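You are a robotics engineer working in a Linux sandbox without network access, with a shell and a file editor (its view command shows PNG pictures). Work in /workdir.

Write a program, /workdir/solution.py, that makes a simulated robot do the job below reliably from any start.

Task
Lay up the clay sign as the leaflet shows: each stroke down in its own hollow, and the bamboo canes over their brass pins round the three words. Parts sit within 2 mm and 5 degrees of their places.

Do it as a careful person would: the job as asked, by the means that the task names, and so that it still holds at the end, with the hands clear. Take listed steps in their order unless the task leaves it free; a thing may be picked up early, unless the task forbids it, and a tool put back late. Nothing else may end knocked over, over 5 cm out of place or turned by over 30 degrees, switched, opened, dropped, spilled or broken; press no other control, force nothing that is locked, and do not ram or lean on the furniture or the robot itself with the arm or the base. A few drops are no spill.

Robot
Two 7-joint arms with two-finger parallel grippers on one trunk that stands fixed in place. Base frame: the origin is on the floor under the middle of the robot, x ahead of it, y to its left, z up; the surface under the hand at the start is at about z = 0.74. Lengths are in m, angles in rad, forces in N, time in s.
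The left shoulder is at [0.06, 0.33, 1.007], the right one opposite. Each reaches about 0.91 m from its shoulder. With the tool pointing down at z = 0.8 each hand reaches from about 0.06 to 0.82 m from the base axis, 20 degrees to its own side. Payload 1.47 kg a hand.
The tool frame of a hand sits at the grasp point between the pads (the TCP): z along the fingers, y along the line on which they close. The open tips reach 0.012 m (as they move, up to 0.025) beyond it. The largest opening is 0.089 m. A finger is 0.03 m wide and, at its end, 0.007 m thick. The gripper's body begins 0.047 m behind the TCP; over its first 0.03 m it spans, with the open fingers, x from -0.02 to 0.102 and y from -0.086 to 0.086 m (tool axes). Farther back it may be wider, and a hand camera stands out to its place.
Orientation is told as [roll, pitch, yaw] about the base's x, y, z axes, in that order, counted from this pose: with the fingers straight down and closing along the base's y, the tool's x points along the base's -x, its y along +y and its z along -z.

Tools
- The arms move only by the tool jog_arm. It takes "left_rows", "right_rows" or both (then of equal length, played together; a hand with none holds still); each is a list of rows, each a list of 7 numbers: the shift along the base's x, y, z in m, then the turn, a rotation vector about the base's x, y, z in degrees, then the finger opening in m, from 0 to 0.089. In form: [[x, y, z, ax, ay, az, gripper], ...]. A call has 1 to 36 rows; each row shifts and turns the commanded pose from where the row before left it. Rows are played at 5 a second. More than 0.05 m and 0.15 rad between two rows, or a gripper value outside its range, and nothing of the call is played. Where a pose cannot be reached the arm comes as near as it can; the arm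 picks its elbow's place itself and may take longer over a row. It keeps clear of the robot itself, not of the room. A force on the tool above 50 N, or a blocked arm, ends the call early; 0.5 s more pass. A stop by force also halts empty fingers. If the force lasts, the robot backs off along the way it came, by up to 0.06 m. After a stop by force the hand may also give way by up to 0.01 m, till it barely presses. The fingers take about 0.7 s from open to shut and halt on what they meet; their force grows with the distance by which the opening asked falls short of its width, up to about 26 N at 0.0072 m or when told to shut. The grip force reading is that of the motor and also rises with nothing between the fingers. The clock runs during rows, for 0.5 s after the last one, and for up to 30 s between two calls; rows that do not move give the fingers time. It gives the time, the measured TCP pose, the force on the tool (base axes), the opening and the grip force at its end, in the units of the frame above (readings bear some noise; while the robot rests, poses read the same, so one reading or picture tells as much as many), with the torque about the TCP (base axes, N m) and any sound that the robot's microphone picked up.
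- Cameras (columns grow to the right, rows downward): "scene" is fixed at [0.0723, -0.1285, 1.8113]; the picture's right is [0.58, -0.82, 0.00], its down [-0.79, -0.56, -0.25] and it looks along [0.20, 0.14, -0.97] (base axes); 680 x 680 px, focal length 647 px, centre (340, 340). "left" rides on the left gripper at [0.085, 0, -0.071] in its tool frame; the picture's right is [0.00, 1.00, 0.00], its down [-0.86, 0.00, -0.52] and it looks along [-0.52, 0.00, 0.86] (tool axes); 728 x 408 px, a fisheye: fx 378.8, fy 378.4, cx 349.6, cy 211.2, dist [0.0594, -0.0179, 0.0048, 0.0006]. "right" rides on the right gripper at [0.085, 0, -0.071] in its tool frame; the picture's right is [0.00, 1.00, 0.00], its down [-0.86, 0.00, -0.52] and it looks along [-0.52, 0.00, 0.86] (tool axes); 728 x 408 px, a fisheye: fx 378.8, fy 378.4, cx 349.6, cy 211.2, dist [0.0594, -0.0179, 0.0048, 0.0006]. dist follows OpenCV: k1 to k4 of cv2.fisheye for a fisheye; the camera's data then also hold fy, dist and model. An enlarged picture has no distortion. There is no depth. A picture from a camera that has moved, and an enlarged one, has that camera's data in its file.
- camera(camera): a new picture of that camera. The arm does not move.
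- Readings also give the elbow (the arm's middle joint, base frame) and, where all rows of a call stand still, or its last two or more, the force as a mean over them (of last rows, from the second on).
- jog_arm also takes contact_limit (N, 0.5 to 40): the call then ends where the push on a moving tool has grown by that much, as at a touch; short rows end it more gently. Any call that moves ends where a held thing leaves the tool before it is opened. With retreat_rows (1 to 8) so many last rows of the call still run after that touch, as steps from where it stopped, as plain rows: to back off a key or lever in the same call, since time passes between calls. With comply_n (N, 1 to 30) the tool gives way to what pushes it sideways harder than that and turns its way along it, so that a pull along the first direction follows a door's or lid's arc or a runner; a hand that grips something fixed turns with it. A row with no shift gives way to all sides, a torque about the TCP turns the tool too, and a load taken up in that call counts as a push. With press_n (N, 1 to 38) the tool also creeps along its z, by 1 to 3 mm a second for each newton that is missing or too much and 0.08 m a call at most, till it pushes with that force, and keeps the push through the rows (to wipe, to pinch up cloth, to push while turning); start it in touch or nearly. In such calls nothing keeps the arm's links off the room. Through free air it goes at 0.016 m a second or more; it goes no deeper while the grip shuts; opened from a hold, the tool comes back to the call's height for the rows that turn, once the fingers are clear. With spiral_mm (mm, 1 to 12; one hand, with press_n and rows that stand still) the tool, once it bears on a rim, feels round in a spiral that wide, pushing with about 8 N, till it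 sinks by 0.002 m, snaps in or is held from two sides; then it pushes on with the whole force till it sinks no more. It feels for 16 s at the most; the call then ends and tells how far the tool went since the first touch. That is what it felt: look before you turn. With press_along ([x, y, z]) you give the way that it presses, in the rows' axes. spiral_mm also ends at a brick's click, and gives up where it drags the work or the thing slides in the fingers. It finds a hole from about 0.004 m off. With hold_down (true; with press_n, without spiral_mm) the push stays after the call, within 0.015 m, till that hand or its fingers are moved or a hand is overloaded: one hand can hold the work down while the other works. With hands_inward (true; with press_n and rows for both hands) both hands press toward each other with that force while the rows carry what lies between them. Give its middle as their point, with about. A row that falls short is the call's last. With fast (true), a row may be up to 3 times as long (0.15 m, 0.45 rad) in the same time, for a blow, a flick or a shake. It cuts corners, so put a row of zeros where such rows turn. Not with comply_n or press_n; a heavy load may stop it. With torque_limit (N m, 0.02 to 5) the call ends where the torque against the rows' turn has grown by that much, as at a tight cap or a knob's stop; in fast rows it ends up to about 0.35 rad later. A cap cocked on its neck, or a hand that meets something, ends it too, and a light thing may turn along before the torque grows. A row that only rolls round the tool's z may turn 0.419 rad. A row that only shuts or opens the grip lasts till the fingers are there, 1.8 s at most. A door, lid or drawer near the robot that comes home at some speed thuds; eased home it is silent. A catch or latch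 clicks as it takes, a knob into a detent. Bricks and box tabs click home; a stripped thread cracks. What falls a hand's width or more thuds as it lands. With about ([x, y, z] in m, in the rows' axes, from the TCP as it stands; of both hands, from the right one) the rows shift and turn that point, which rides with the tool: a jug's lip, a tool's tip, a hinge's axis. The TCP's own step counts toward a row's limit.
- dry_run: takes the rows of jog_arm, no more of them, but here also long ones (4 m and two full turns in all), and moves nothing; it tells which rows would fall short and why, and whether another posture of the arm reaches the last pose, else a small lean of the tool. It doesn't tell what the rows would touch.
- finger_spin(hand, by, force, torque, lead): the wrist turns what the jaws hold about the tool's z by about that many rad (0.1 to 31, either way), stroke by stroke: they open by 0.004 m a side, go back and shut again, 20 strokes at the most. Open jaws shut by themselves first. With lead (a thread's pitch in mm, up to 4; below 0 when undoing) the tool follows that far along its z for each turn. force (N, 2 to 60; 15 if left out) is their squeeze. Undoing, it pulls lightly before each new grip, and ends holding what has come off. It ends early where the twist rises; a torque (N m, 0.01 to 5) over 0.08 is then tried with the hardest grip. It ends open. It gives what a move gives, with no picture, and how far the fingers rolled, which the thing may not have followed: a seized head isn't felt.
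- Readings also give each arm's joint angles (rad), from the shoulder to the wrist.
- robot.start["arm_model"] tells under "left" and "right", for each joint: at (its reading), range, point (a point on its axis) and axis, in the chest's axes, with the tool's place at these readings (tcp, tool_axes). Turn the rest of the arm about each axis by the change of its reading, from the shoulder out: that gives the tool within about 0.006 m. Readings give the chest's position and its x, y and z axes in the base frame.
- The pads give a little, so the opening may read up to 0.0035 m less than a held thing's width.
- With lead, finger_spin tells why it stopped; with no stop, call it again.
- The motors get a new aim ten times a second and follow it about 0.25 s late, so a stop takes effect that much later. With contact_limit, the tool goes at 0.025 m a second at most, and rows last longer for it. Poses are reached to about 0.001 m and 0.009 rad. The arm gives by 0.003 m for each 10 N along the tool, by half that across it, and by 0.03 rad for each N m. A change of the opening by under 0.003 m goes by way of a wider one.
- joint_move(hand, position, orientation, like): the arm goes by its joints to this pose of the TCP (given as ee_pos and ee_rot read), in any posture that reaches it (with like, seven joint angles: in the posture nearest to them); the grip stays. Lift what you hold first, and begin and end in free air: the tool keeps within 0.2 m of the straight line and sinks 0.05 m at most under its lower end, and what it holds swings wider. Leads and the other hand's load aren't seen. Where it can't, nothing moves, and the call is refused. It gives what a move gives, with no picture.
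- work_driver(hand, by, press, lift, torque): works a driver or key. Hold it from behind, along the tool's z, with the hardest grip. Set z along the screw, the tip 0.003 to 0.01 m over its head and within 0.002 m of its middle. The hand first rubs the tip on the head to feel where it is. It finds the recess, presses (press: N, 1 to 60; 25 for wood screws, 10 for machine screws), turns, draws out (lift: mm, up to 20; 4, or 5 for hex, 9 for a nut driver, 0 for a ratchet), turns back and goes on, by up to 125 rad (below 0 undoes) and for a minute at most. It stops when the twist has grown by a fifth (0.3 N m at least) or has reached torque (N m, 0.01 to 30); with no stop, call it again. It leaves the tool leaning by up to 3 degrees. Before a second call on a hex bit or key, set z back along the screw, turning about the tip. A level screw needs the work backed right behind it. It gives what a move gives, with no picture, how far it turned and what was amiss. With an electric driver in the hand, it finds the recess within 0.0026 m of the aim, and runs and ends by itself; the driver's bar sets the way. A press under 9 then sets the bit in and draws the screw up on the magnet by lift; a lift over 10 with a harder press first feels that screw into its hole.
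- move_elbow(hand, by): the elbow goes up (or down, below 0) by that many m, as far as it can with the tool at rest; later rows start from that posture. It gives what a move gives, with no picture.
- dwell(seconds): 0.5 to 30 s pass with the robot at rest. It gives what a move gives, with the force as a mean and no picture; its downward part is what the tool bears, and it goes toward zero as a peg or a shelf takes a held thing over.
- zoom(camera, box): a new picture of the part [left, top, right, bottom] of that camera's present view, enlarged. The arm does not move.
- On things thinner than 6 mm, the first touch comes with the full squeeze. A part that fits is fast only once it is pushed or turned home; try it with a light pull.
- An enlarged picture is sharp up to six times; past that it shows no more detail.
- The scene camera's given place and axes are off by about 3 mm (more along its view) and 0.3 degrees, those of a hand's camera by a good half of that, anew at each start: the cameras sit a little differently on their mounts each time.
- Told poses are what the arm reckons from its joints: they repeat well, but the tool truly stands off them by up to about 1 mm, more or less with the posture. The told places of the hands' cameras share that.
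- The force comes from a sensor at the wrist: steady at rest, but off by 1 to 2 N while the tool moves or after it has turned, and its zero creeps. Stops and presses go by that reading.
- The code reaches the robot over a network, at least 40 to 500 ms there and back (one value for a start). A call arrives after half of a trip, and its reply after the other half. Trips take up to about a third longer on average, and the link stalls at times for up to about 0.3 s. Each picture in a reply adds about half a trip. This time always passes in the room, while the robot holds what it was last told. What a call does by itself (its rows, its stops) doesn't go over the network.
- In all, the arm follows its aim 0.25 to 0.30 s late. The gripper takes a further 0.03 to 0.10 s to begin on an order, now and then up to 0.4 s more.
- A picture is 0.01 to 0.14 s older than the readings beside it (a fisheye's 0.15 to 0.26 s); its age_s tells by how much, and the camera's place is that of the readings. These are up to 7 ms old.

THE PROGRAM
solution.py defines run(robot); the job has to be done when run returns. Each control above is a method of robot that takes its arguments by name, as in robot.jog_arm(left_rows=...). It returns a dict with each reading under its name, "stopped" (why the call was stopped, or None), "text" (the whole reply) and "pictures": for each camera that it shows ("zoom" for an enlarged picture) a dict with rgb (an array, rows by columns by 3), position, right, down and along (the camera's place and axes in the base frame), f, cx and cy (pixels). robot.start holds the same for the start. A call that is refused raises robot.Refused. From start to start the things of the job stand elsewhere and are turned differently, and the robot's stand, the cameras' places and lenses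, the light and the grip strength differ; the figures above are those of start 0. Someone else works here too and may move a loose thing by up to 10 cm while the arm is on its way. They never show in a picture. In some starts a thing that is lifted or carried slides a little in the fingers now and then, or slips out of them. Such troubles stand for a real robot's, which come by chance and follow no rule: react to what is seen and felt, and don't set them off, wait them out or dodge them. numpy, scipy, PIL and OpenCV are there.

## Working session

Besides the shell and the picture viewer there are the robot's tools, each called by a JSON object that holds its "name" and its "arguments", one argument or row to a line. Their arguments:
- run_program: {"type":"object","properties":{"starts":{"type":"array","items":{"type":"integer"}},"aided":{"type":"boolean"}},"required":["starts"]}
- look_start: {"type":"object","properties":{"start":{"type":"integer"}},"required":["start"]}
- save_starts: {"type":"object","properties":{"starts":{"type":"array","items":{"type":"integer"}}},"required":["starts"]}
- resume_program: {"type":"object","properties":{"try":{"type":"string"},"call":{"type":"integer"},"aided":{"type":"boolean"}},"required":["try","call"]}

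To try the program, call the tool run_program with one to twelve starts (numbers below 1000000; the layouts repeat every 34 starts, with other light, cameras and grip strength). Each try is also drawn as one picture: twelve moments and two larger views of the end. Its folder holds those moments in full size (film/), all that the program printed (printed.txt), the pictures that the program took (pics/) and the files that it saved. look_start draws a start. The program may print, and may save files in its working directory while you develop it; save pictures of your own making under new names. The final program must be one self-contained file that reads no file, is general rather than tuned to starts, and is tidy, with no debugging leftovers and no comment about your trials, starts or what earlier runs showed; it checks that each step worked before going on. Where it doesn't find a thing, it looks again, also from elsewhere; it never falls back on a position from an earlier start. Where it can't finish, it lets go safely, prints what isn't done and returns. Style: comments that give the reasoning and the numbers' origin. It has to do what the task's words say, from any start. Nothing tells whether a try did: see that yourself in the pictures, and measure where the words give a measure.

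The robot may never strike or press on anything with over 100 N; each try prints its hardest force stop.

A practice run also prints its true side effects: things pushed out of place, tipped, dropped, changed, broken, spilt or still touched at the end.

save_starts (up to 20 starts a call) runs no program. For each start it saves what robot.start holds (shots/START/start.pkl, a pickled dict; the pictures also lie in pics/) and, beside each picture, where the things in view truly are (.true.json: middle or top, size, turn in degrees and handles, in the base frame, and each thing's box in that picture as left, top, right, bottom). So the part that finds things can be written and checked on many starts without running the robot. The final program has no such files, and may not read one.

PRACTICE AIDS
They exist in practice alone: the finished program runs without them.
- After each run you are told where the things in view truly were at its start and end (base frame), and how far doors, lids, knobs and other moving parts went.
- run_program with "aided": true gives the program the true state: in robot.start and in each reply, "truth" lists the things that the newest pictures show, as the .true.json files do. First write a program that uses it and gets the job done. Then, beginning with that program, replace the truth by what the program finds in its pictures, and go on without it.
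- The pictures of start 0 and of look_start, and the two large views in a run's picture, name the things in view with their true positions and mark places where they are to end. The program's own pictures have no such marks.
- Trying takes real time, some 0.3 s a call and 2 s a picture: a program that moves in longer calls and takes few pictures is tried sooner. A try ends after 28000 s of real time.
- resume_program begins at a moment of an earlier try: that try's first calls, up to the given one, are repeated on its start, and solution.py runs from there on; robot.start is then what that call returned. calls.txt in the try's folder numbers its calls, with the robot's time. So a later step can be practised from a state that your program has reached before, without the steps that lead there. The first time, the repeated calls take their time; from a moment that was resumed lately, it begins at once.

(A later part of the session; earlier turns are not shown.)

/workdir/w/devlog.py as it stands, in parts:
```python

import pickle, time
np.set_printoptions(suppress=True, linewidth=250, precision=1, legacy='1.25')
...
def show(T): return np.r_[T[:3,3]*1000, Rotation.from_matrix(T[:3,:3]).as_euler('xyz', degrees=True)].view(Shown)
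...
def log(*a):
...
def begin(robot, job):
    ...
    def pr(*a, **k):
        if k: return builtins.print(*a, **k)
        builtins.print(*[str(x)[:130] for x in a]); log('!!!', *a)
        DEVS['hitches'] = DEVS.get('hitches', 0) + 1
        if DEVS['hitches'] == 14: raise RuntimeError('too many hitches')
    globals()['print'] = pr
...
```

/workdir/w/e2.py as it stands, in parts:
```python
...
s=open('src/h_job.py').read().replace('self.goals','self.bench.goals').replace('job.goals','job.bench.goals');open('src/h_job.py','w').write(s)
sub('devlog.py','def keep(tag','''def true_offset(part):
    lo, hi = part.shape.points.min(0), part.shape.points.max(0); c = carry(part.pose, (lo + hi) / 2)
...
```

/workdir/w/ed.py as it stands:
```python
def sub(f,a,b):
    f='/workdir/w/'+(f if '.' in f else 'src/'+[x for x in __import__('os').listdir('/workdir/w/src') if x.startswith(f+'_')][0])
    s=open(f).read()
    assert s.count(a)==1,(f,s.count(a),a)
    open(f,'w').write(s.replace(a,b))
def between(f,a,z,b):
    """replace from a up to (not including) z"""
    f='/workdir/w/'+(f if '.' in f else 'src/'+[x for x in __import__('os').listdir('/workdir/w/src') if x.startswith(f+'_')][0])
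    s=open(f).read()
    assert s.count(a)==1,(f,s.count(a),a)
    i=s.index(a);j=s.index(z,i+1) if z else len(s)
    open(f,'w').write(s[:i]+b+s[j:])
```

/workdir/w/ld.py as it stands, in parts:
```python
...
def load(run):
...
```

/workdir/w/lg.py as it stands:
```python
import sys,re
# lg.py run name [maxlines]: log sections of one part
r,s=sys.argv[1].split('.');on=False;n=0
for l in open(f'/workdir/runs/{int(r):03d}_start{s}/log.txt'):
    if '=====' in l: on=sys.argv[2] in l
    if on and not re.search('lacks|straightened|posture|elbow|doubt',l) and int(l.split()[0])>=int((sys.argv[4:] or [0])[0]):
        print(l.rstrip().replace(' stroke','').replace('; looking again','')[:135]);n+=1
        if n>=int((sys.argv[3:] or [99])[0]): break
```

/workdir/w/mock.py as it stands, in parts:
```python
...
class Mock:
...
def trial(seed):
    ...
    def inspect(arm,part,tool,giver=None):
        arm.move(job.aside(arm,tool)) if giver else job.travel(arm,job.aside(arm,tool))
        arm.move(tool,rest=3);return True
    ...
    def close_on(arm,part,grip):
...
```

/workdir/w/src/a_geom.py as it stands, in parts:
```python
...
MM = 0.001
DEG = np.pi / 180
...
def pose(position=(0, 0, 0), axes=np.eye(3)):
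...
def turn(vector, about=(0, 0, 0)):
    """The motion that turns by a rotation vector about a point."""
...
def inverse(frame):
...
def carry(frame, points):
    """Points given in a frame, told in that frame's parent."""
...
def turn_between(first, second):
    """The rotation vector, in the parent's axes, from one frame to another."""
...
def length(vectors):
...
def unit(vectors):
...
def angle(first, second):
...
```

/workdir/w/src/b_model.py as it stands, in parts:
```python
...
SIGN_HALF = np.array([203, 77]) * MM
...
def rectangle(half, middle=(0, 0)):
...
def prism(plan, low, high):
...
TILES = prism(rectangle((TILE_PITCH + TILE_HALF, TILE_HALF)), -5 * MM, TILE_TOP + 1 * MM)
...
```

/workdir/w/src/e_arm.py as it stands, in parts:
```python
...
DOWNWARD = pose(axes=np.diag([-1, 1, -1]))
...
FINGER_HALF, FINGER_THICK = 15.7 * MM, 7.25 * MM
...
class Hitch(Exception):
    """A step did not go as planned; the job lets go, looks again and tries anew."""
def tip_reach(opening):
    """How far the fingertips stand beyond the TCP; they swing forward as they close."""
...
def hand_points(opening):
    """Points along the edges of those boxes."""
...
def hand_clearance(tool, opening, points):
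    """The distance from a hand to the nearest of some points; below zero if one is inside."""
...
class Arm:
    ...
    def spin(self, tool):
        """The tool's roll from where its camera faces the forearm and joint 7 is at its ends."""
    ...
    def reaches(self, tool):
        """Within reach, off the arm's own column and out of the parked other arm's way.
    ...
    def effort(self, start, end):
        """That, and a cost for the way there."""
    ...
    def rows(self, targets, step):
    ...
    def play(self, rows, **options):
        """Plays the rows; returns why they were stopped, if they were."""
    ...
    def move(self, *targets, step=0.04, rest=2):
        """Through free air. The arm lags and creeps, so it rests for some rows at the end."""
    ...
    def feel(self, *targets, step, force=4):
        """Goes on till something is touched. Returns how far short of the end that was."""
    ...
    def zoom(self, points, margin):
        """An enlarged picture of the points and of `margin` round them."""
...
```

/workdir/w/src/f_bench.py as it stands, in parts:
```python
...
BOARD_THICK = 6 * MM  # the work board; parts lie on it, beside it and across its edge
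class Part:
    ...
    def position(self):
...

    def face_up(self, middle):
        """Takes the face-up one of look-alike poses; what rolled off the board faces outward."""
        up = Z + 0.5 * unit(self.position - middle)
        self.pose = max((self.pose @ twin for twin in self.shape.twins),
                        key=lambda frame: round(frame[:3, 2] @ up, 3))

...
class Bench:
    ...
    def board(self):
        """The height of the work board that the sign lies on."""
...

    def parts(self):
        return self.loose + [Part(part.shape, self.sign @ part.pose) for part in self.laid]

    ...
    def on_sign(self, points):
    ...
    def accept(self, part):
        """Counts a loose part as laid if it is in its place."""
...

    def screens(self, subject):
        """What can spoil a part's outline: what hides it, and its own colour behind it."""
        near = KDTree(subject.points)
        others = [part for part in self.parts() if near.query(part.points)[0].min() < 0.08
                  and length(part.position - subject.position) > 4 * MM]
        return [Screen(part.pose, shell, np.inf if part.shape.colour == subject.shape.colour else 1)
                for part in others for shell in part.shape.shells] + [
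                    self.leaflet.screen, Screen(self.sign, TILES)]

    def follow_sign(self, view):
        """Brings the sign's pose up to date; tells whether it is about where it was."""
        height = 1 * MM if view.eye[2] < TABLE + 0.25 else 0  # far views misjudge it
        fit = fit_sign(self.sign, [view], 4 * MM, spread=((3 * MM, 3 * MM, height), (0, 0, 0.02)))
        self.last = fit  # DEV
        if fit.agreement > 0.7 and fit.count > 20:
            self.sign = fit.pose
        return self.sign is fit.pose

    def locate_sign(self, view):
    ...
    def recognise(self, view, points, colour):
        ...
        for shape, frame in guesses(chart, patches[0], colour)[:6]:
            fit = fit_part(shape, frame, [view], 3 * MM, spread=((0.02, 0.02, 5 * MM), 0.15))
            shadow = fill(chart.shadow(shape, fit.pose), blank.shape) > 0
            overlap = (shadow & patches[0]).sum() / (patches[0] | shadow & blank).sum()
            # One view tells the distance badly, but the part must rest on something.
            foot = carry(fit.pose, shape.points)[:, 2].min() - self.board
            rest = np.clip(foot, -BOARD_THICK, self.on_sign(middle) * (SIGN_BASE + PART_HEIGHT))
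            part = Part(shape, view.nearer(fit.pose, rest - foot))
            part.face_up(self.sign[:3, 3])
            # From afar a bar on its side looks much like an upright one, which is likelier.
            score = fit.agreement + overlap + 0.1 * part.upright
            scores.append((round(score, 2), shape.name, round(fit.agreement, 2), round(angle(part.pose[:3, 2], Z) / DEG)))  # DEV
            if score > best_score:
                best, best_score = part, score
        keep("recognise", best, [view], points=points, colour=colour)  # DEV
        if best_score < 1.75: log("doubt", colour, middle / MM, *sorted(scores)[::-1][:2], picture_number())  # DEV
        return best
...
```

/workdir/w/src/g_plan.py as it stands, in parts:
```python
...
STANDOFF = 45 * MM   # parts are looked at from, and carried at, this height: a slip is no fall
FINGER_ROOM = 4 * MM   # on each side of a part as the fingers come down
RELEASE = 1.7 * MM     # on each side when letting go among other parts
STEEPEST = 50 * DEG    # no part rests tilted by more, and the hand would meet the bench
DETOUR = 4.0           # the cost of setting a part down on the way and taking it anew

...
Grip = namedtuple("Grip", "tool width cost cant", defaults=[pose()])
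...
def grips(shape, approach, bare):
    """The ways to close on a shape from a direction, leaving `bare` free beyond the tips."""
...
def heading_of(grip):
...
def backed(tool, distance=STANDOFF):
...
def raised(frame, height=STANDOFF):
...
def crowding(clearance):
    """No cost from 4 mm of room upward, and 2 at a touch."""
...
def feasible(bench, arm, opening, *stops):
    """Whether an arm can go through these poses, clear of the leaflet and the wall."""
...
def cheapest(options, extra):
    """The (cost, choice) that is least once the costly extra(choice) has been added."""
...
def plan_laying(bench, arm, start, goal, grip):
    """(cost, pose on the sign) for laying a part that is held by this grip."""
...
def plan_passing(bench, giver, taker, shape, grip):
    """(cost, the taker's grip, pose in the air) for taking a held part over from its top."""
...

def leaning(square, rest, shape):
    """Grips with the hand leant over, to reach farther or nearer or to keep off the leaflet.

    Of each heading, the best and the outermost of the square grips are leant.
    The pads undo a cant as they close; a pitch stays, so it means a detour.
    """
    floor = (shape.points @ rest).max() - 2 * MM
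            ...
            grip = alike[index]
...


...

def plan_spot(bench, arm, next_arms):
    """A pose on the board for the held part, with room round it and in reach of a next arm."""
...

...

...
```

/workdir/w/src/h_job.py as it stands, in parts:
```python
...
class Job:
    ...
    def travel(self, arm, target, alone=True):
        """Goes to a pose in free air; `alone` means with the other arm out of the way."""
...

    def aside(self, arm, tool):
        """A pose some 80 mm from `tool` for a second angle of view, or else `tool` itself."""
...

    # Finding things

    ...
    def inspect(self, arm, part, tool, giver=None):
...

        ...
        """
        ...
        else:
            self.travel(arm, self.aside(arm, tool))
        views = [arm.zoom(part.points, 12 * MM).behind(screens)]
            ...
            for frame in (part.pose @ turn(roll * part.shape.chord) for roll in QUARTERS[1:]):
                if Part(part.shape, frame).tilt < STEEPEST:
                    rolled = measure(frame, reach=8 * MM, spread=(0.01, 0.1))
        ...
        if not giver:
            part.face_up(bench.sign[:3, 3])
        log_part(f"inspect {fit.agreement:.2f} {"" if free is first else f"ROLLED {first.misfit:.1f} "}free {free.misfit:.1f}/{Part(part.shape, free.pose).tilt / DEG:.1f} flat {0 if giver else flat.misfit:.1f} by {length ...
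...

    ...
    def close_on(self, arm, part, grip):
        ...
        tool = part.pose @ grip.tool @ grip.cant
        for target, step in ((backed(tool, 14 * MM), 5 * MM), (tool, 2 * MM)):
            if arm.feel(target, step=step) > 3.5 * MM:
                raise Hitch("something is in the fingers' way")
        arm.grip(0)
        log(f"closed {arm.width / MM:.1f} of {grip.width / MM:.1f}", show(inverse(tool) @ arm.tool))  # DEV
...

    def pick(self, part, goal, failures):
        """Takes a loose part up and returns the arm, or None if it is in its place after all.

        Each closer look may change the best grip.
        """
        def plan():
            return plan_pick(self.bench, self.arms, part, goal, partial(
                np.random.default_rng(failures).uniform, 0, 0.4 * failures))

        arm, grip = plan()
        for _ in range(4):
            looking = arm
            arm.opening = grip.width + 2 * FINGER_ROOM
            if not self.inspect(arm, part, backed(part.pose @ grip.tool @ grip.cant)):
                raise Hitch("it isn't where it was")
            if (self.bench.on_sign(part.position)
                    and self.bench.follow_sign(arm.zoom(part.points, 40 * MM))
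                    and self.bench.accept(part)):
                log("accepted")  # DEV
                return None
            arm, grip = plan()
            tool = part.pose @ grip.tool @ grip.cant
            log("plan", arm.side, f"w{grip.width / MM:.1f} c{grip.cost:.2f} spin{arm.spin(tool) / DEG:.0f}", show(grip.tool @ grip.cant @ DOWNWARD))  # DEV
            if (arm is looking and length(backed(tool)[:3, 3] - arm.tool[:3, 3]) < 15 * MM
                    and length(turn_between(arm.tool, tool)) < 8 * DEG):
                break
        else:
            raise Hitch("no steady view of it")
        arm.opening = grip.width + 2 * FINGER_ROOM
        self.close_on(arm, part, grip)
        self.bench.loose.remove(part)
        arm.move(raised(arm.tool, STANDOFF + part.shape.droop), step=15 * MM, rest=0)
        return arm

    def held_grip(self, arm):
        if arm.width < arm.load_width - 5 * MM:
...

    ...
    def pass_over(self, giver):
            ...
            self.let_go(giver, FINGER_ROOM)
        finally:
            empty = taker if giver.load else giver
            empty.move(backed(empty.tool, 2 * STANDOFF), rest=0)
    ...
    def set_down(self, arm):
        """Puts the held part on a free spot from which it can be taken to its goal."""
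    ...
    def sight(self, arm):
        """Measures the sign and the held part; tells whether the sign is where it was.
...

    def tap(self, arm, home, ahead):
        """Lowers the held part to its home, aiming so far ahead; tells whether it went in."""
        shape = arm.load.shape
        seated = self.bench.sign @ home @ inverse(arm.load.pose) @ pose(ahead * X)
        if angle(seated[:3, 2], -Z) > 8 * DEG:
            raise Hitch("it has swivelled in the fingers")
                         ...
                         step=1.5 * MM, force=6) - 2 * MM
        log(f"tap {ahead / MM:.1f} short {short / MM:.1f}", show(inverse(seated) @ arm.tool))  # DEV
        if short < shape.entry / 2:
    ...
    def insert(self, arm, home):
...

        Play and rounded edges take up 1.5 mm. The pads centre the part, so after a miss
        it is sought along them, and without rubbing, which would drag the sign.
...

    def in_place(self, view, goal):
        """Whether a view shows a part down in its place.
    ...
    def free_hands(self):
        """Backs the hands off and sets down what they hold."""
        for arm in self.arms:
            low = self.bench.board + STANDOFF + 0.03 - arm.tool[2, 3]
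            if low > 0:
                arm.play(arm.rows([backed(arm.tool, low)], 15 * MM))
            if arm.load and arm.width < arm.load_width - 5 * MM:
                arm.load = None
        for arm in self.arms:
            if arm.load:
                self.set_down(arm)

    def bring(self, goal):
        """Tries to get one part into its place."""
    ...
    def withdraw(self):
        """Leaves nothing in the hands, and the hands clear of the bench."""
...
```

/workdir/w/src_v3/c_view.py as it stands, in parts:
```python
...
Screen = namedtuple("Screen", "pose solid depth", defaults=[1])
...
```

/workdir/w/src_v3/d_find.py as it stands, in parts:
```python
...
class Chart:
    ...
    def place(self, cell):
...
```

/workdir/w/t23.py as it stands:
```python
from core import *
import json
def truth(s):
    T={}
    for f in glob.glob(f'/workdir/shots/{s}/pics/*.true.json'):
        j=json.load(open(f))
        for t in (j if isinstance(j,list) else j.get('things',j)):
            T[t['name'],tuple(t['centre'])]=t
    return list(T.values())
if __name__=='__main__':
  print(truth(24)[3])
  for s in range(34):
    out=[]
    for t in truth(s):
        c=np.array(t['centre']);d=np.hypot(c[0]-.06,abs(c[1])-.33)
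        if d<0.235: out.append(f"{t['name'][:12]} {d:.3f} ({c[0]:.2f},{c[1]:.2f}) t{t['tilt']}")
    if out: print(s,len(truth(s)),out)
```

View /workdir/w/m.png

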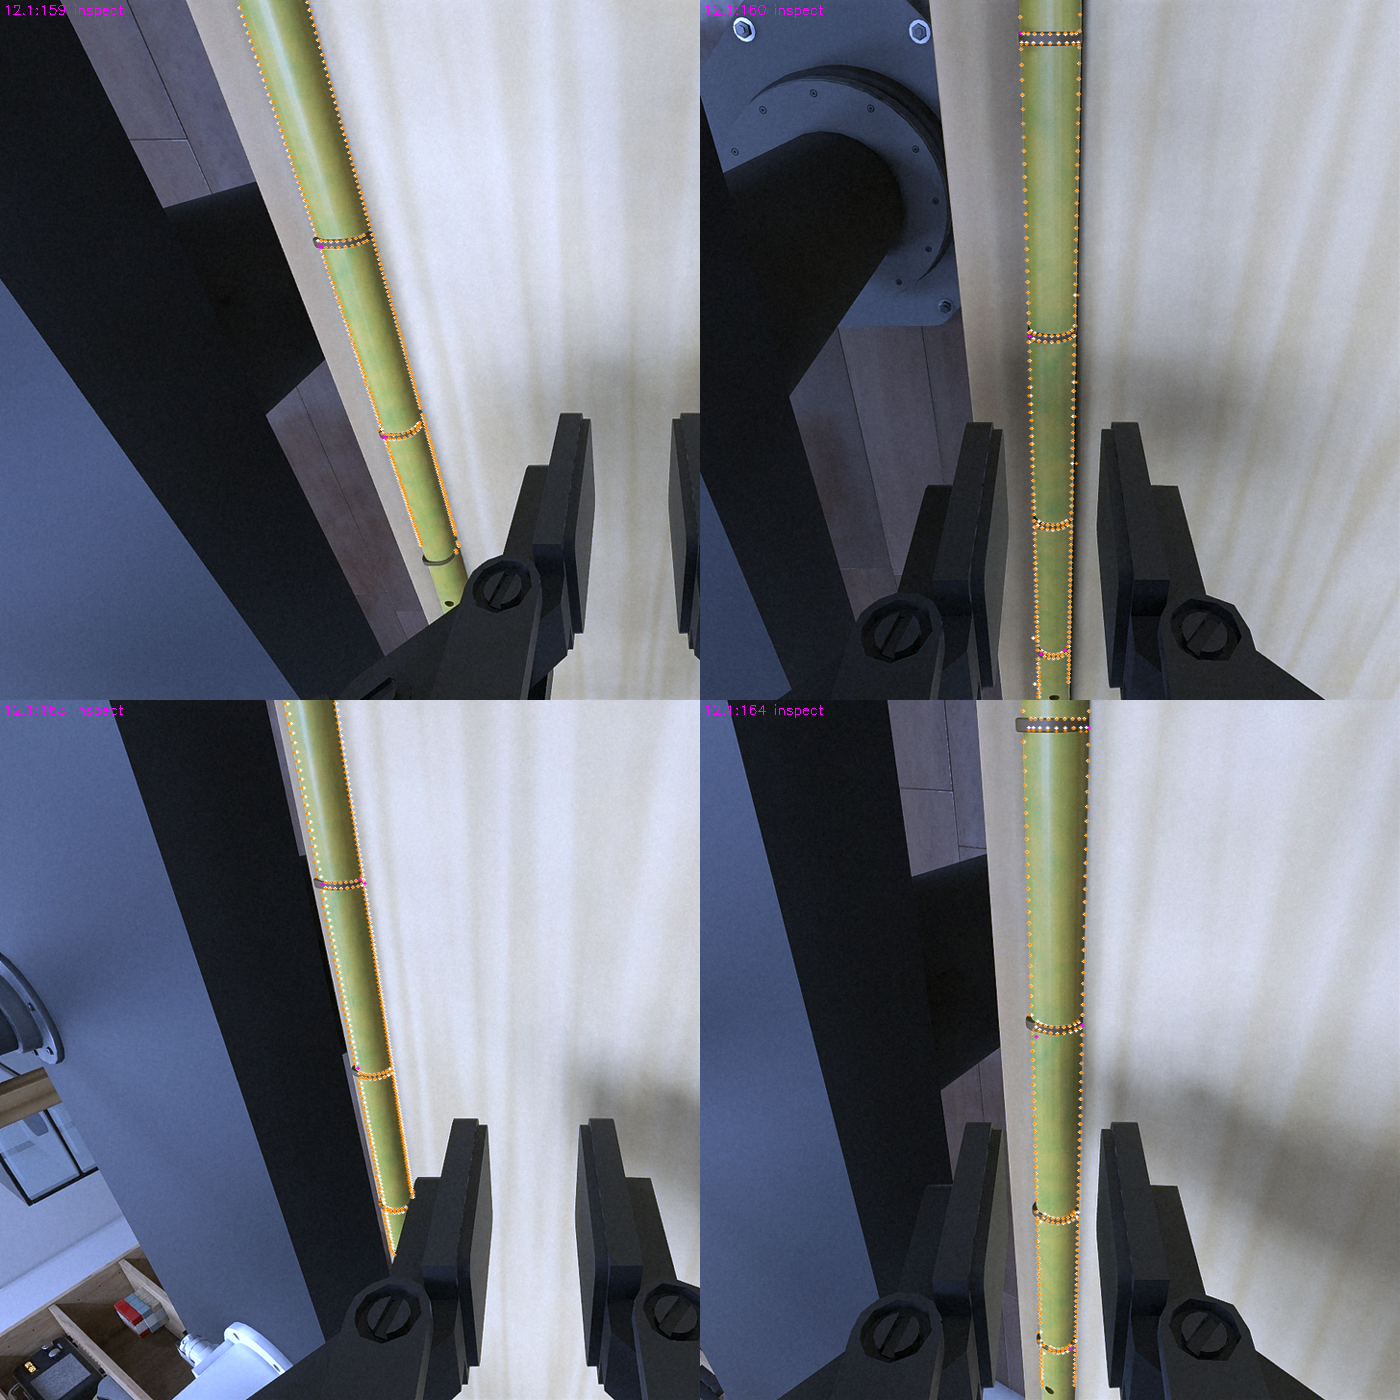

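```bash
cd /workdir/w; cat > e9.py <<'E'
from ed import *
sub('f','''    def face_up(self, middle):''','''    def face_up(self, outward):''')
sub('f','Z + 0.5 * unit(self.position - middle)','Z + 0.5 * outward')
sub('f','part.face_up(self.sign[:3, 3])','part.face_up(self.outward(part))')
sub('h','part.face_up(bench.sign[:3, 3])','part.face_up(bench.outward(part))')
sub('f','''    def parts(self):''','''    def outward(self, part):
        """Roughly the way off the board from a part; the board is twice as long as the sign."""
        x, y, _ = carry(inverse(self.sign), part.position)
        beyond = np.sign(x) * max(abs(x) - 1.3 * SIGN_HALF[0], 0)
        return unit(self.sign[:3, :3] @ (beyond, y, 0))

    def parts(self):''')
between('f','    def screens(self, subject)','    def follow_sign','''    def screens(self, subject):
        """What can spoil a part's outline: what hides it, and its own colour behind it.

        If it lies low, the board may come right up to it.
        """
        x, y, _ = self.outward(subject)
        edge = pose((*subject.position[:2], self.board)) @ turn(np.arctan2(y, x) * Z)
        screens = [self.leaflet.screen, Screen(self.sign, TILES),
                   Screen(edge, prism(rectangle(0.2, (-0.2, 0)), -0.02, -1 * MM))]
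        near = KDTree(subject.points)
        for part in self.parts():
            if (near.query(part.points)[0].min() < 0.08
                    and length(part.position - subject.position) > 4 * MM):
                depth = np.inf if part.shape.colour == subject.shape.colour else 1
                screens += [Screen(part.pose, shell, depth) for shell in part.shape.shells]
        return screens

''')
between('g','def leaning','def plan_spot','''def leaning(square):
    """Grips with the hand leant over, to reach farther or nearer or to keep off the leaflet.

    Of each heading, the best and the outermost of the square grips are leant.
    """
    for heading in {heading_of(grip) for grip in square}:
        alike = [grip for grip in square if heading_of(grip) == heading]
        along = [grip.tool[:3, 3] @ heading for grip in alike]
        for index, pitch, roll in product({0, np.argmin(along), np.argmax(along)},
                                          np.arange(-30, 31, 10) * DEG,
                                          np.arange(-20, 21, 5) * DEG):
            tool, width, cost, _ = alike[index]
            tips = (tip_reach(width) - 3 * MM) * Z
            yield Grip(tool @ turn(pitch * Y, tips), width, cost + 2 * abs(pitch) + 30 * roll ** 2,
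                       turn(roll * X, tips))


def grounded(bench, part, candidates):
    """The grips, each lifted till the hand clears the ground, if it still bites by 3.5 mm.

    Beside or across the board's edge, the inner finger may come down on the board.
    """
    rest, outward = part.rest(), bench.outward(part)
    up = -part.pose[:3, :3] @ rest
    foot = (part.points @ up).min()
    for grip in candidates:
        tool, local = part.pose @ grip.tool @ grip.cant, hand_points(grip.width + 2 * FINGER_ROOM)
        hand = carry(tool, local)
        outer = np.sign(local[:, 1]) * (tool[:3, 1] @ outward) > 0.5
        lift = max((bench.board + 1.2 * MM - BOARD_THICK * outer - hand[:, 2]).max() / up[2],
                   foot + 2 * MM - (hand @ up).min(), 0)
        x, y, z = carry(inverse(pose(lift * up) @ tool), part.points).T
        depth = (tip_reach(grip.width) - z) * (abs(x) < FINGER_HALF - 3 * MM)
        bite = min(depth[side * y > grip.width / 4].max(initial=0) for side in (-1, 1))
        if bite > 3.5 * MM:
            yield grip._replace(tool=pose(-lift * rest) @ grip.tool,
                                cost=grip.cost + 5 * max(1 - bite / (8 * MM), 0))


def plan_pick(bench, arms, part, goal, chance):
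    """The (arm, grip) to take a part with; chance() varies the choice after failures."""
    obstacles = bench.obstacles(part, without=part)

    def options(candidates):
        for grip in grounded(bench, part, candidates):
            tool = part.pose @ grip.tool @ grip.cant
            for arm in (arm for arm in arms if arm.reaches(tool)):
                yield grip.cost + arm.effort(arm.tool, tool) + chance(), (arm, grip)

    def taking(choice):
        arm, grip = choice
        tool, opening = part.pose @ grip.tool @ grip.cant, grip.width + 2 * FINGER_ROOM
        if not feasible(bench, arm, opening, backed(tool), tool, raised(tool)):
            return np.inf
        return crowding(hand_clearance(tool, opening, obstacles))

    def taking_on(choice):
        (arm, grip), cost = choice, taking(choice)
        if cost == np.inf:
            return cost
        if part.upright:
            return cost + min(plan_laying(bench, arm, part, goal, grip)[0], DETOUR)
        return cost + min(plan_passing(bench, arm, arms[arm is arms[0]], part.shape, grip)[0],
                          3 * DETOUR)

    shape, rest = part.shape, part.rest()
    square = grips(shape, tuple(rest), shape.bare if part.upright else 2 * MM)
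    if np.ptp(shape.points @ rest) > 22 * MM:  # standing, it leaves the other hand its lower end
        square = square + grips(shape, tuple(rest), 13 * MM)
    choice = (cheapest(options(square), taking_on)[1]
              or cheapest(options(leaning(square)), taking)[1])
    if choice is None:
        raise Hitch("neither hand can reach it")
    return choice


''')
sub('g','''STEEPEST = 50 * DEG    # no part rests tilted by more, and the hand would meet the bench
''','')
sub('h','.tilt < STEEPEST:','.tilt < 50 * DEG:  # a cane never lies on its back')
between('h','    def aside','    # Finding things','''    def aside(self, arm, tool, toward=-X):
        """A pose some 80 mm from `tool` for a second angle of view, or else `tool` itself."""
        other = self.other(arm)
        hand = carry(other.tool, hand_points(other.width))
        side = np.copysign(MM, tool[:3, 1] @ toward)
        for x, y in ((-30, 80), (30, 80), (-30, -80), (30, -80), (-60, 0), (60, 0)):
            stop = tool @ pose((x * MM, y * side, 0))
            stop = raised(stop, max(tool[2, 3] - stop[2, 3], 0))
            if (feasible(self.bench, arm, arm.opening, stop, (stop + 2 * tool) / 3)
                    and hand_clearance(stop, arm.opening, hand) > 15 * MM):
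                return stop
        return tool

''')
sub('h','self.travel(arm, self.aside(arm, tool))','self.travel(arm, self.aside(arm, tool, bench.outward(part)))')
between('h','        for target, step in ((backed','        arm.grip(0)','''        ease = [backed(tool, left * MM) for left in (2.7, 1.8, 0.9, 0)]  # a touch there is hard
        if (arm.feel(backed(tool, 14 * MM), step=5 * MM) > 3 * MM
                or arm.feel(*ease, step=2 * MM) > 3 * MM):
            raise Hitch("something is in the fingers' way")
''')
between('h','    def pick(self','    def held_grip','''    def pick(self, part, goal, failures):
        """Takes a loose part up and returns the arm, if it still holds it.

        A closer look may change the best grip, or show that the part is in its place.
        """
        def plan():
            arm, grip = plan_pick(self.bench, self.arms, part, goal, partial(
                np.random.default_rng(failures).uniform, 0, 0.4 * failures))
            arm.opening = grip.width + 2 * FINGER_ROOM
            return arm, grip, backed(part.pose @ grip.tool @ grip.cant)

        arm, grip, standoff = plan()
        for _ in range(3):
            if not self.inspect(arm, part, standoff):
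                raise Hitch("it isn't where it was")
            if (self.bench.on_sign(part.position)
                    and self.bench.follow_sign(arm.zoom(part.points, 40 * MM))
                    and self.bench.accept(part)):
                log("accepted")  # DEV
                return None
            arm, grip, standoff = plan()
            log("plan", arm.side, f"w{grip.width / MM:.1f} c{grip.cost:.2f} spin{arm.spin(standoff) / DEG:.0f}", show(grip.tool @ grip.cant @ DOWNWARD))  # DEV
            if (length((standoff - arm.tool)[:3, 3]) < 15 * MM
                    and length(turn_between(arm.tool, standoff)) < 8 * DEG):
                break
        else:
            self.travel(arm, standoff)
        self.close_on(arm, part, grip)
        self.bench.loose.remove(part)
        arm.move(raised(arm.tool, STANDOFF + part.shape.droop), step=15 * MM, rest=0)
        if angle(grip.cant[:3, 2], Z) > 7 * DEG:  # friction may have kept it askew in the pads
            self.set_down(arm)
        return arm if arm.load else None

''')
sub('h','''    def tap(self, arm, home, ahead):
        """Lowers the held part to its home, aiming so far ahead; tells whether it went in."""
        shape = arm.load.shape
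        seated = self.bench.sign @ home @ inverse(arm.load.pose) @ pose(ahead * X)
''','''    def tap(self, arm, seated):
        """Lowers the tool to where its part would be seated; tells whether that went in."""
        shape = arm.load.shape
''')
sub('h','f"tap {ahead / MM:.1f} short','f"tap  short')
between('h','''        Play and rounded edges take up''','    def in_place','''        Play and rounded edges take up 1.5 mm. After a miss the aim makes up for the arm's
        last error; then the place is sought round about, without rubbing, which would drag the sign.
        """
        gripped, error = arm.load.pose, np.zeros(3)
        for count, offset in enumerate([0 * X] * 3 + [X, -X, Y, -Y]):
            if not self.sight(arm):
                return False
            if count == 2:  # in case the pictures mislead
                arm.load.pose = gripped
            hover = arm.tool
            aim = self.bench.sign @ home @ inverse(arm.load.pose) @ pose(1.5 * MM * offset - error)
            if self.tap(arm, aim):
                return True
            error = 0.7 * (inverse(aim) @ arm.tool)[:3, 3] * (1, 1, 0)
            arm.move(raised(arm.tool, hover[2, 3] - arm.tool[2, 3]), step=10 * MM)
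        raise Hitch("it doesn't go in")

''')
between('h','''            low = self.bench.board + STANDOFF + 0.03''','''        for arm in self.arms:
            if arm.load:
                self.set_down''','''            if arm.load and arm.width < arm.load_width - 5 * MM:
                arm.load = None
                arm.grip(arm.load_width)
            low = self.bench.board + STANDOFF + 0.03 - arm.tool[2, 3]
            if low > 0:
                arm.play(arm.rows([backed(arm.tool, low)], 15 * MM))
''')
sub('devlog.py',"builtins.print(*[str(x)[:130] for x in a]); log('!!!', *a)","log('!!!', *a)\n        if 'looking again' not in str(a[0]): builtins.print(*[str(x)[:130] for x in a])")
sub('devlog.py',"raise RuntimeError('too many hitches')","raise Enough")
sub('devlog.py',"import pickle, time","import pickle, time, warnings\nwarnings.filterwarnings('ignore', 'Gimbal')\nclass Enough(Exception): pass")
sub('h','''    finally:
        job.withdraw()''','''    except Enough: pass  # DEV
    finally:
        job.withdraw()''')
sub('mock.py',"job.aside(arm,tool)) if giver else job.travel(arm,job.aside(arm,tool))","job.aside(arm,tool)) if giver else job.travel(arm,job.aside(arm,tool,b.outward(part)))")
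E
python e9.py; python lg.py 12.14 'short cane' 9 800; export OMP_NUM_THREADS=1 OPENBLAS_NUM_THREADS=1; python mock.py "[1,4,9,11,12,13,14,16,21,22,23,24,26,28,29,30,33]"
```

```text
804 in place? short cane p0.85/162 gap 0.3 #128
804 ===== short cane try 0
815 inspect 0.95 free 2.0/0.3 flat 1.9 by 3  [560.9 -134.9 753.9 0 0 -90] err [-0.1 0.1 -0.1] tilt 0 #130
815 plan right w12.0 c0.20 spin111 [0 0 21.2 0 0 0]
820 !!! short cane: something is in the fingers' way
827 ===== short cane try 1
834 inspect 0.94 free 2.0/0.2 flat 2.1 by 1  [578.6 -79.3 753.3 0 0 90.6] err [-0.4 0.7 0.3] tilt 0 #134
834 plan right w12.0 c0.31 spin295 [-5.5 0 21.2 0 0 0]
841 closed 12.0 of 12.0 [0.1 0 -0.2 0 0.1 -0.1]
1 370s ['short blue lean 5/5', 'short blue lean 5/5', 'short blue lean 5/5', 'short blue NEVER'] lifts 5 downs 4
4 359s ['short cane slow 7', 'short cane slow 7'] lifts 5 downs 0
11 314s ['drop red slow 8'] lifts 5 downs 0
9 410s ['short blue lean 5/5', 'short blue lean 5/5', 'short blue lean 5/5', 'short blue NEVER', 'short cane HITCH neither hand can reach it', 'short cane slow 7'] lifts 7 downs 7
12 308s ['long green HITCH neither hand can reach it'] lifts 8 downs 0
13 328s [] lifts 4 downs 0
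16 352s ['short green lean 21/5', 'angled blue lean 10/0'] lifts 12 downs 2
14 385s ['short red lean 20/0', 'drop red lean 5/5', 'drop red lean 5/5', 'drop red lean 5/5', 'drop red NEVER', 'drop red slow 9'] lifts 8 downs 5
22 331s ['short green HITCH neither hand can reach it', 'short blue slow 10'] lifts 10 downs 0
21 385s ['drop red lean 10/10', 'drop red lean 10/10', 'drop red lean 10/10', 'drop red NEVER', 'drop red slow 8'] lifts 11 downs 4
23 355s ['curved blue lean 20/0'] lifts 9 downs 1
24 342s ['short green HITCH neither hand can reach it', 'short cane lean 20/0', 'short cane HITCH neither hand can reach it'] lifts 12 downs 1
28 318s [] lifts 7 downs 0
26 332s [] lifts 7 downs 0
29 375s [] lifts 12 downs 0
     short red j4 l pick.travel -0.06 [ 222  395  823    0    0 -167]
30 322s ['drop red slow 9'] lifts 8 downs 0
33 318s ['short red lean 20/0'] lifts 4 downs 1
```

```bash
cd /workdir/w && wc -l src/*.py && cat src/g_plan.py
```

```text
  140 src/a_geom.py
  187 src/b_model.py
  283 src/c_view.py
  128 src/d_find.py
  243 src/e_arm.py
  250 src/f_bench.py
  288 src/g_plan.py
  463 src/h_job.py
 1982 total

# ---------------------------------------------------------------------------
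# Choosing grips and places. Costs are rough risks: 1 is worth a detour.
# ---------------------------------------------------------------------------

STANDOFF = 45 * MM   # parts are looked at from, and carried at, this height: a slip is no fall
FINGER_ROOM = 4 * MM   # on each side of a part as the fingers come down
RELEASE = 1.7 * MM     # on each side when letting go among other parts
DETOUR = 4.0           # the cost of setting a part down on the way and taking it anew

# The tool's pose in the frame of the held part, and how it is canted from that when it closes.
Grip = namedtuple("Grip", "tool width cost cant", defaults=[pose()])


@lru_cache
def grips(shape, approach, bare):
    """The ways to close on a shape from a direction, leaving `bare` free beyond the tips."""
    found = []
    pad = FINGER_HALF - PAD_INSET
    for normal in (normal for normal in shape.normals if abs(normal @ approach) < 0.05):
        across = unit(np.cross(normal, approach))
        axes = pose(axes=np.c_[across, np.cross(approach, across), approach])
        x, y, z = carry(inverse(axes), shape.skin).T
        tip = min(z.max() - bare, z.min() + 25 * MM)
        x, y = x[z < tip - PAD_INSET], y[z < tip - PAD_INSET]
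        for middle in np.linspace(x.min() - pad + 4 * MM, x.max() + pad - 4 * MM, 25):
            between = abs(x - middle) < pad
            if not between.any():
                continue
            sides = y[between].min(), y[between].max()
            width = sides[1] - sides[0]
            touched = [x[between & (abs(y - side) < 0.25 * MM)] for side in sides]
            # The pads must press opposite each other, or the part turns as they close;
            # where it widens past their edge, it is held by friction alone.
            opposed = min(map(max, touched)) - max(map(min, touched))
            widening = (np.ptp(y[abs(x - middle) < pad + 4 * MM]) - width) / (4 * MM)
            if opposed < -0.5 * MM or widening > 0.45 or width > 0.07:
                continue
            lever = abs(min(map(max, touched)) - opposed / 2)
            cost = (lever / max(shape.radius, 0.04) + 2 * widening + width / 0.06
                    + 0.5 * max(1 - opposed / (10 * MM), 0)
                    + max(1 - max(map(np.ptp, touched)) / (20 * MM), 0))
            tool = axes @ pose((middle, np.mean(sides), tip - tip_reach(width)))
            found += [Grip(tool @ turn(roll * Z), width, cost) for roll in (0, np.pi)]
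    return sorted(found, key=lambda grip: grip.cost)


def heading_of(grip):
    return tuple(grip.tool[:3, 0].round(2))


def backed(tool, distance=STANDOFF):
    return tool @ pose(-distance * Z)


def raised(frame, height=STANDOFF):
    return pose(height * Z) @ frame


def crowding(clearance):
    """No cost from 4 mm of room upward, and 2 at a touch."""
    return 2 * max(1 - clearance / (4 * MM), 0) ** 2


def feasible(bench, arm, opening, *stops):
    """Whether an arm can go through these poses, clear of the leaflet and the wall."""
    hand = hand_points(round(opening, 3))
    return all(map(arm.reaches, stops)) and all(
        bench.leaflet.clearance(carry(tool, hand)) > 8 * MM for tool in arm.way(stops, 20 * MM))


def cheapest(options, extra):
    """The (cost, choice) that is least once the costly extra(choice) has been added."""
    best = np.inf, None
    for cost, choice in sorted(options, key=lambda option: option[0]):
        if cost >= best[0]:
            break
        best = min(best, (cost + extra(choice), choice), key=lambda option: option[0])
    return best


def plan_way(bench, arm, target):
    """The stops on the shortest way that keeps hand and load 25 mm off everything tall."""
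    bulk = hand_points(round(max(arm.width, arm.opening), 3))
    bulk = np.vstack([bulk, arm.load.points[::5]]) if arm.load else bulk
    columns = arm.shoulder[:2] * [(1, 1), (1, -1)]

    def room(tool):
        points = carry(tool, bulk)
        return min(bench.leaflet.clearance(points), 25 * MM,
                   length(points[:, None, :2] - columns).min() - 0.07)

    def escape(tool, aside, before):
        """From beside the leaflet, away from its side; then to before its front."""
        x, y, _ = tool[:3, 3] - (bench.leaflet.front, bench.leaflet.middle, 0)
        shifts = [(0, np.sign(y) * aside * (x > -0.05), 0)]
        shifts += [(min(-before - x, 0), shifts[0][1], 0)]
        return [pose(shift) @ tool for shift in shifts if any(shift)]

    enough = min(room(arm.tool), room(target)) - 2 * MM
    ways = []
    for aside, before in ((0, -1), (0, 0.08), (0.05, 0.1), (0.1, 0.15), (0.05, 0.22)):
        stops = [*escape(arm.tool, aside, before), *escape(target, aside, before)[::-1], target]
        ways.append((min(map(room, arm.way([arm.tool, *stops], 20 * MM))), stops))
        if ways[-1][0] > enough:
            break
    return max(ways, key=lambda way: way[0])[1]


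def plan_laying(bench, arm, start, goal, grip):
    """(cost, pose on the sign) for laying a part that is held by this grip."""
    there = Part(goal.shape, bench.sign @ goal.pose)
    opening = grip.width + 2 * RELEASE

    def cost(home):
        tool = bench.sign @ home @ grip.tool
        if angle(tool[:3, 2], -Z) > 6 * DEG or not feasible(bench, arm, opening, tool, raised(tool)):
            return np.inf
        room = hand_clearance(tool, opening, bench.obstacles(there, start, tiles=False))
        return crowding(room) + arm.effort(start.pose @ grip.tool, tool) if room > 0 else np.inf

    return cheapest([(0, goal.pose @ twin) for twin in goal.shape.twins], cost)


def plan_meeting(bench, shape, holds):
    """(cost, pose in the air) at which both arms, left first, can have their (arm, grip)."""
    left, right = (grip.tool for _, grip in holds)
    across = unit(right[:3, 2] - left[:3, 2])
    ahead = unit(np.cross(left[:3, 2] + right[:3, 2] + 0.01 * left[:3, 0], across))
    facing = inverse(pose(axes=np.c_[ahead, across, np.cross(ahead, across)]))
    bulk = np.vstack([shape.points] + [carry(backed(grip.tool, back), hand_points(grip.width))
                                       for _, grip in holds for back in (0, STANDOFF)])
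    # Low over the board in case it slips, but far enough out for the wrists to clear the trunk.
    place = pose(max(bench.sign[0, 3] - 0.16, 0.42) * X)
    bulk, options = Convex(bulk).points, []
    for yaw, pitch in product(np.arange(-75, 76, 15) * DEG, np.arange(-180, 180, 20) * DEG):
        frame = place @ turn(yaw * Z) @ turn(pitch * Y) @ facing
        frame = raised(frame, bench.board + STANDOFF - carry(frame, bulk)[:, 2].min())
        wrists = [carry(frame @ tool, -WRIST_BEHIND * Z) for tool in (left, right)]
        upward = (frame @ left)[2, 2]
        if upward < 0.1 and wrists[0][1] - wrists[1][1] > 0.22:
            strain = sum(arm.strain(frame @ grip.tool) for arm, grip in holds)
            options.append((2 * strain + 0.3 * abs(yaw) + 3 * (frame[2, 3] - bench.board)
                            + (upward + 1) / 2, frame))

    def reach(frame):
        possible = bench.leaflet.clearance(carry(frame, shape.points)) > 0.02 and all(
            feasible(bench, arm, WIDEST, frame @ grip.tool, backed(frame @ grip.tool, 3 * STANDOFF))
            for arm, grip in holds)
        return 0 if possible else np.inf

    return cheapest(options, reach)


def plan_passing(bench, giver, taker, shape, grip):
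    """(cost, the taker's grip, pose in the air) for taking a held part over from its top."""
    given = carry(grip.tool, hand_points(grip.width + 2 * FINGER_ROOM))
    given = np.vstack([given, carry(grip.tool, hand_points(grip.width))])
    tried = set()
    for other in grips(shape, (0, 0, -1), shape.bare):
        # The taker's camera must not have to look through the giver's fingers.
        hidden = (carry(grip.tool, tip_reach(0) * Z) - other.tool[:3, 3]) @ other.tool[:3, 0] > 0
        if not hidden and heading_of(other) not in tried and all(
                hand_clearance(other.tool, other.width + room, points) > 2 * MM
                for points in (given[::13], given) for room in (0, 2 * FINGER_ROOM)):
            tried.add(heading_of(other))
            holds = [(giver, grip), (taker, other)][::giver.outward]
            cost, frame = plan_meeting(bench, shape, holds)
            if frame is not None:
                room = hand_clearance(other.tool, other.width, given)
                return cost + other.cost + crowding(room), other, frame
    return np.inf, None, None


def leaning(square):
    """Grips with the hand leant over, to reach farther or nearer or to keep off the leaflet.

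    Of each heading, the best and the outermost of the square grips are leant.
    """
    for heading in {heading_of(grip) for grip in square}:
        alike = [grip for grip in square if heading_of(grip) == heading]
        along = [grip.tool[:3, 3] @ heading for grip in alike]
        for index, pitch, roll in product({0, np.argmin(along), np.argmax(along)},
                                          np.arange(-30, 31, 10) * DEG,
                                          np.arange(-20, 21, 5) * DEG):
            tool, width, cost, _ = alike[index]
            tips = (tip_reach(width) - 3 * MM) * Z
            yield Grip(tool @ turn(pitch * Y, tips), width, cost + 2 * abs(pitch) + 30 * roll ** 2,
                       turn(roll * X, tips))


def grounded(bench, part, candidates):
    """The grips, each lifted till the hand clears the ground, if it still bites by 3.5 mm.

    Beside or across the board's edge, the inner finger may come down on the board.
    """
    rest, outward = part.rest(), bench.outward(part)
    up = -part.pose[:3, :3] @ rest
    foot = (part.points @ up).min()
    for grip in candidates:
        tool, local = part.pose @ grip.tool @ grip.cant, hand_points(grip.width + 2 * FINGER_ROOM)
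        hand = carry(tool, local)
        outer = np.sign(local[:, 1]) * (tool[:3, 1] @ outward) > 0.5
        lift = max((bench.board + 1.2 * MM - BOARD_THICK * outer - hand[:, 2]).max() / up[2],
                   foot + 2 * MM - (hand @ up).min(), 0)
        x, y, z = carry(inverse(pose(lift * up) @ tool), part.points).T
        depth = (tip_reach(grip.width) - z) * (abs(x) < FINGER_HALF - 3 * MM)
        bite = min(depth[side * y > grip.width / 4].max(initial=0) for side in (-1, 1))
        if bite > 3.5 * MM:
            yield grip._replace(tool=pose(-lift * rest) @ grip.tool,
                                cost=grip.cost + 5 * max(1 - bite / (8 * MM), 0))


def plan_pick(bench, arms, part, goal, chance):
    """The (arm, grip) to take a part with; chance() varies the choice after failures."""
    obstacles = bench.obstacles(part, without=part)

    def options(candidates):
        for grip in grounded(bench, part, candidates):
            tool = part.pose @ grip.tool @ grip.cant
            for arm in (arm for arm in arms if arm.reaches(tool)):
                yield grip.cost + arm.effort(arm.tool, tool) + chance(), (arm, grip)

    def taking(choice):
        arm, grip = choice
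        tool, opening = part.pose @ grip.tool @ grip.cant, grip.width + 2 * FINGER_ROOM
        if not feasible(bench, arm, opening, backed(tool), tool, raised(tool)):
            return np.inf
        return crowding(hand_clearance(tool, opening, obstacles))

    def taking_on(choice):
        (arm, grip), cost = choice, taking(choice)
        if cost == np.inf:
            return cost
        if part.upright:
            return cost + min(plan_laying(bench, arm, part, goal, grip)[0], DETOUR)
        return cost + min(plan_passing(bench, arm, arms[arm is arms[0]], part.shape, grip)[0],
                          3 * DETOUR)

    shape, rest = part.shape, part.rest()
    square = grips(shape, tuple(rest), shape.bare if part.upright else 2 * MM)
    if np.ptp(shape.points @ rest) > 22 * MM:  # standing, it leaves the other hand its lower end
        square = square + grips(shape, tuple(rest), 13 * MM)
    choice = (cheapest(options(square), taking_on)[1]
              or cheapest(options(leaning(square)), taking)[1])
    if choice is None:
        raise Hitch("neither hand can reach it")
    return choice


def plan_spot(bench, arm, next_arms):
    """A pose on the board for the held part, with room round it and in reach of a next arm."""
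    step, corner, size = 4 * MM, np.array([0, -0.8]), (400, 250)

    def cells(points):
        return np.clip((points[..., :2] - corner) / step, 0, np.array(size[::-1]) - 1)

    def area(points):
        return fill([cv2.convexHull(np.float32(cells(points)))], size)

    plate = carry(bench.sign, at_height(rectangle(SIGN_HALF), 0))
    free = area(np.vstack([bench.spread, plate]))
    free[:, int(cells(plate)[:, 0].max()):] = 0  # the board ends close behind the sign
    for points in [plate] + [part.points for part in bench.loose]:
        free &= ~area(points)
    room = cv2.distanceTransform(free, cv2.DIST_L2, 3) * step
    spots = at_height(np.argwhere(room[::3, ::3] > 0.01)[:, ::-1] * 3 * step + corner, 0)

    shape = arm.load.shape
    flat = pose(axes=Part(shape, arm.tool @ arm.load.pose).levelled(down=arm.tool[:3, 2])[:3, :3])
    flat = raised(flat, bench.board - carry(flat, shape.points)[:, 2].min())
    options = []
    for yaw in np.arange(-180, 180, 15) * DEG:
        frame = turn(yaw * Z) @ flat
        covered = cells(spots[:, None] + carry(frame, shape.skin[::23])).astype(int)
        least = room[covered[..., 1], covered[..., 0]].min(1)
        costs = (10 * np.maximum(1 - least / 0.035, 0) ** 2 + 0.1 * abs(yaw)
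                 + 3 * length((spots - bench.sign[:3, 3])[:, :2]))
        options += [(cost, pose(spot) @ frame) for cost, spot in zip(costs, spots)]

    def reach(frame):
        tool = frame @ inverse(arm.load.pose)
        if not feasible(bench, arm, arm.width + 2 * FINGER_ROOM, tool, raised(tool)):
            return np.inf
        above = pose(frame[:3, 3] + 0.1 * Z) @ turn(np.pi * Z) @ DOWNWARD
        return 0 if any(other.reaches(above) for other in next_arms) else 2 * DETOUR

    return cheapest(options, reach)[1]
```

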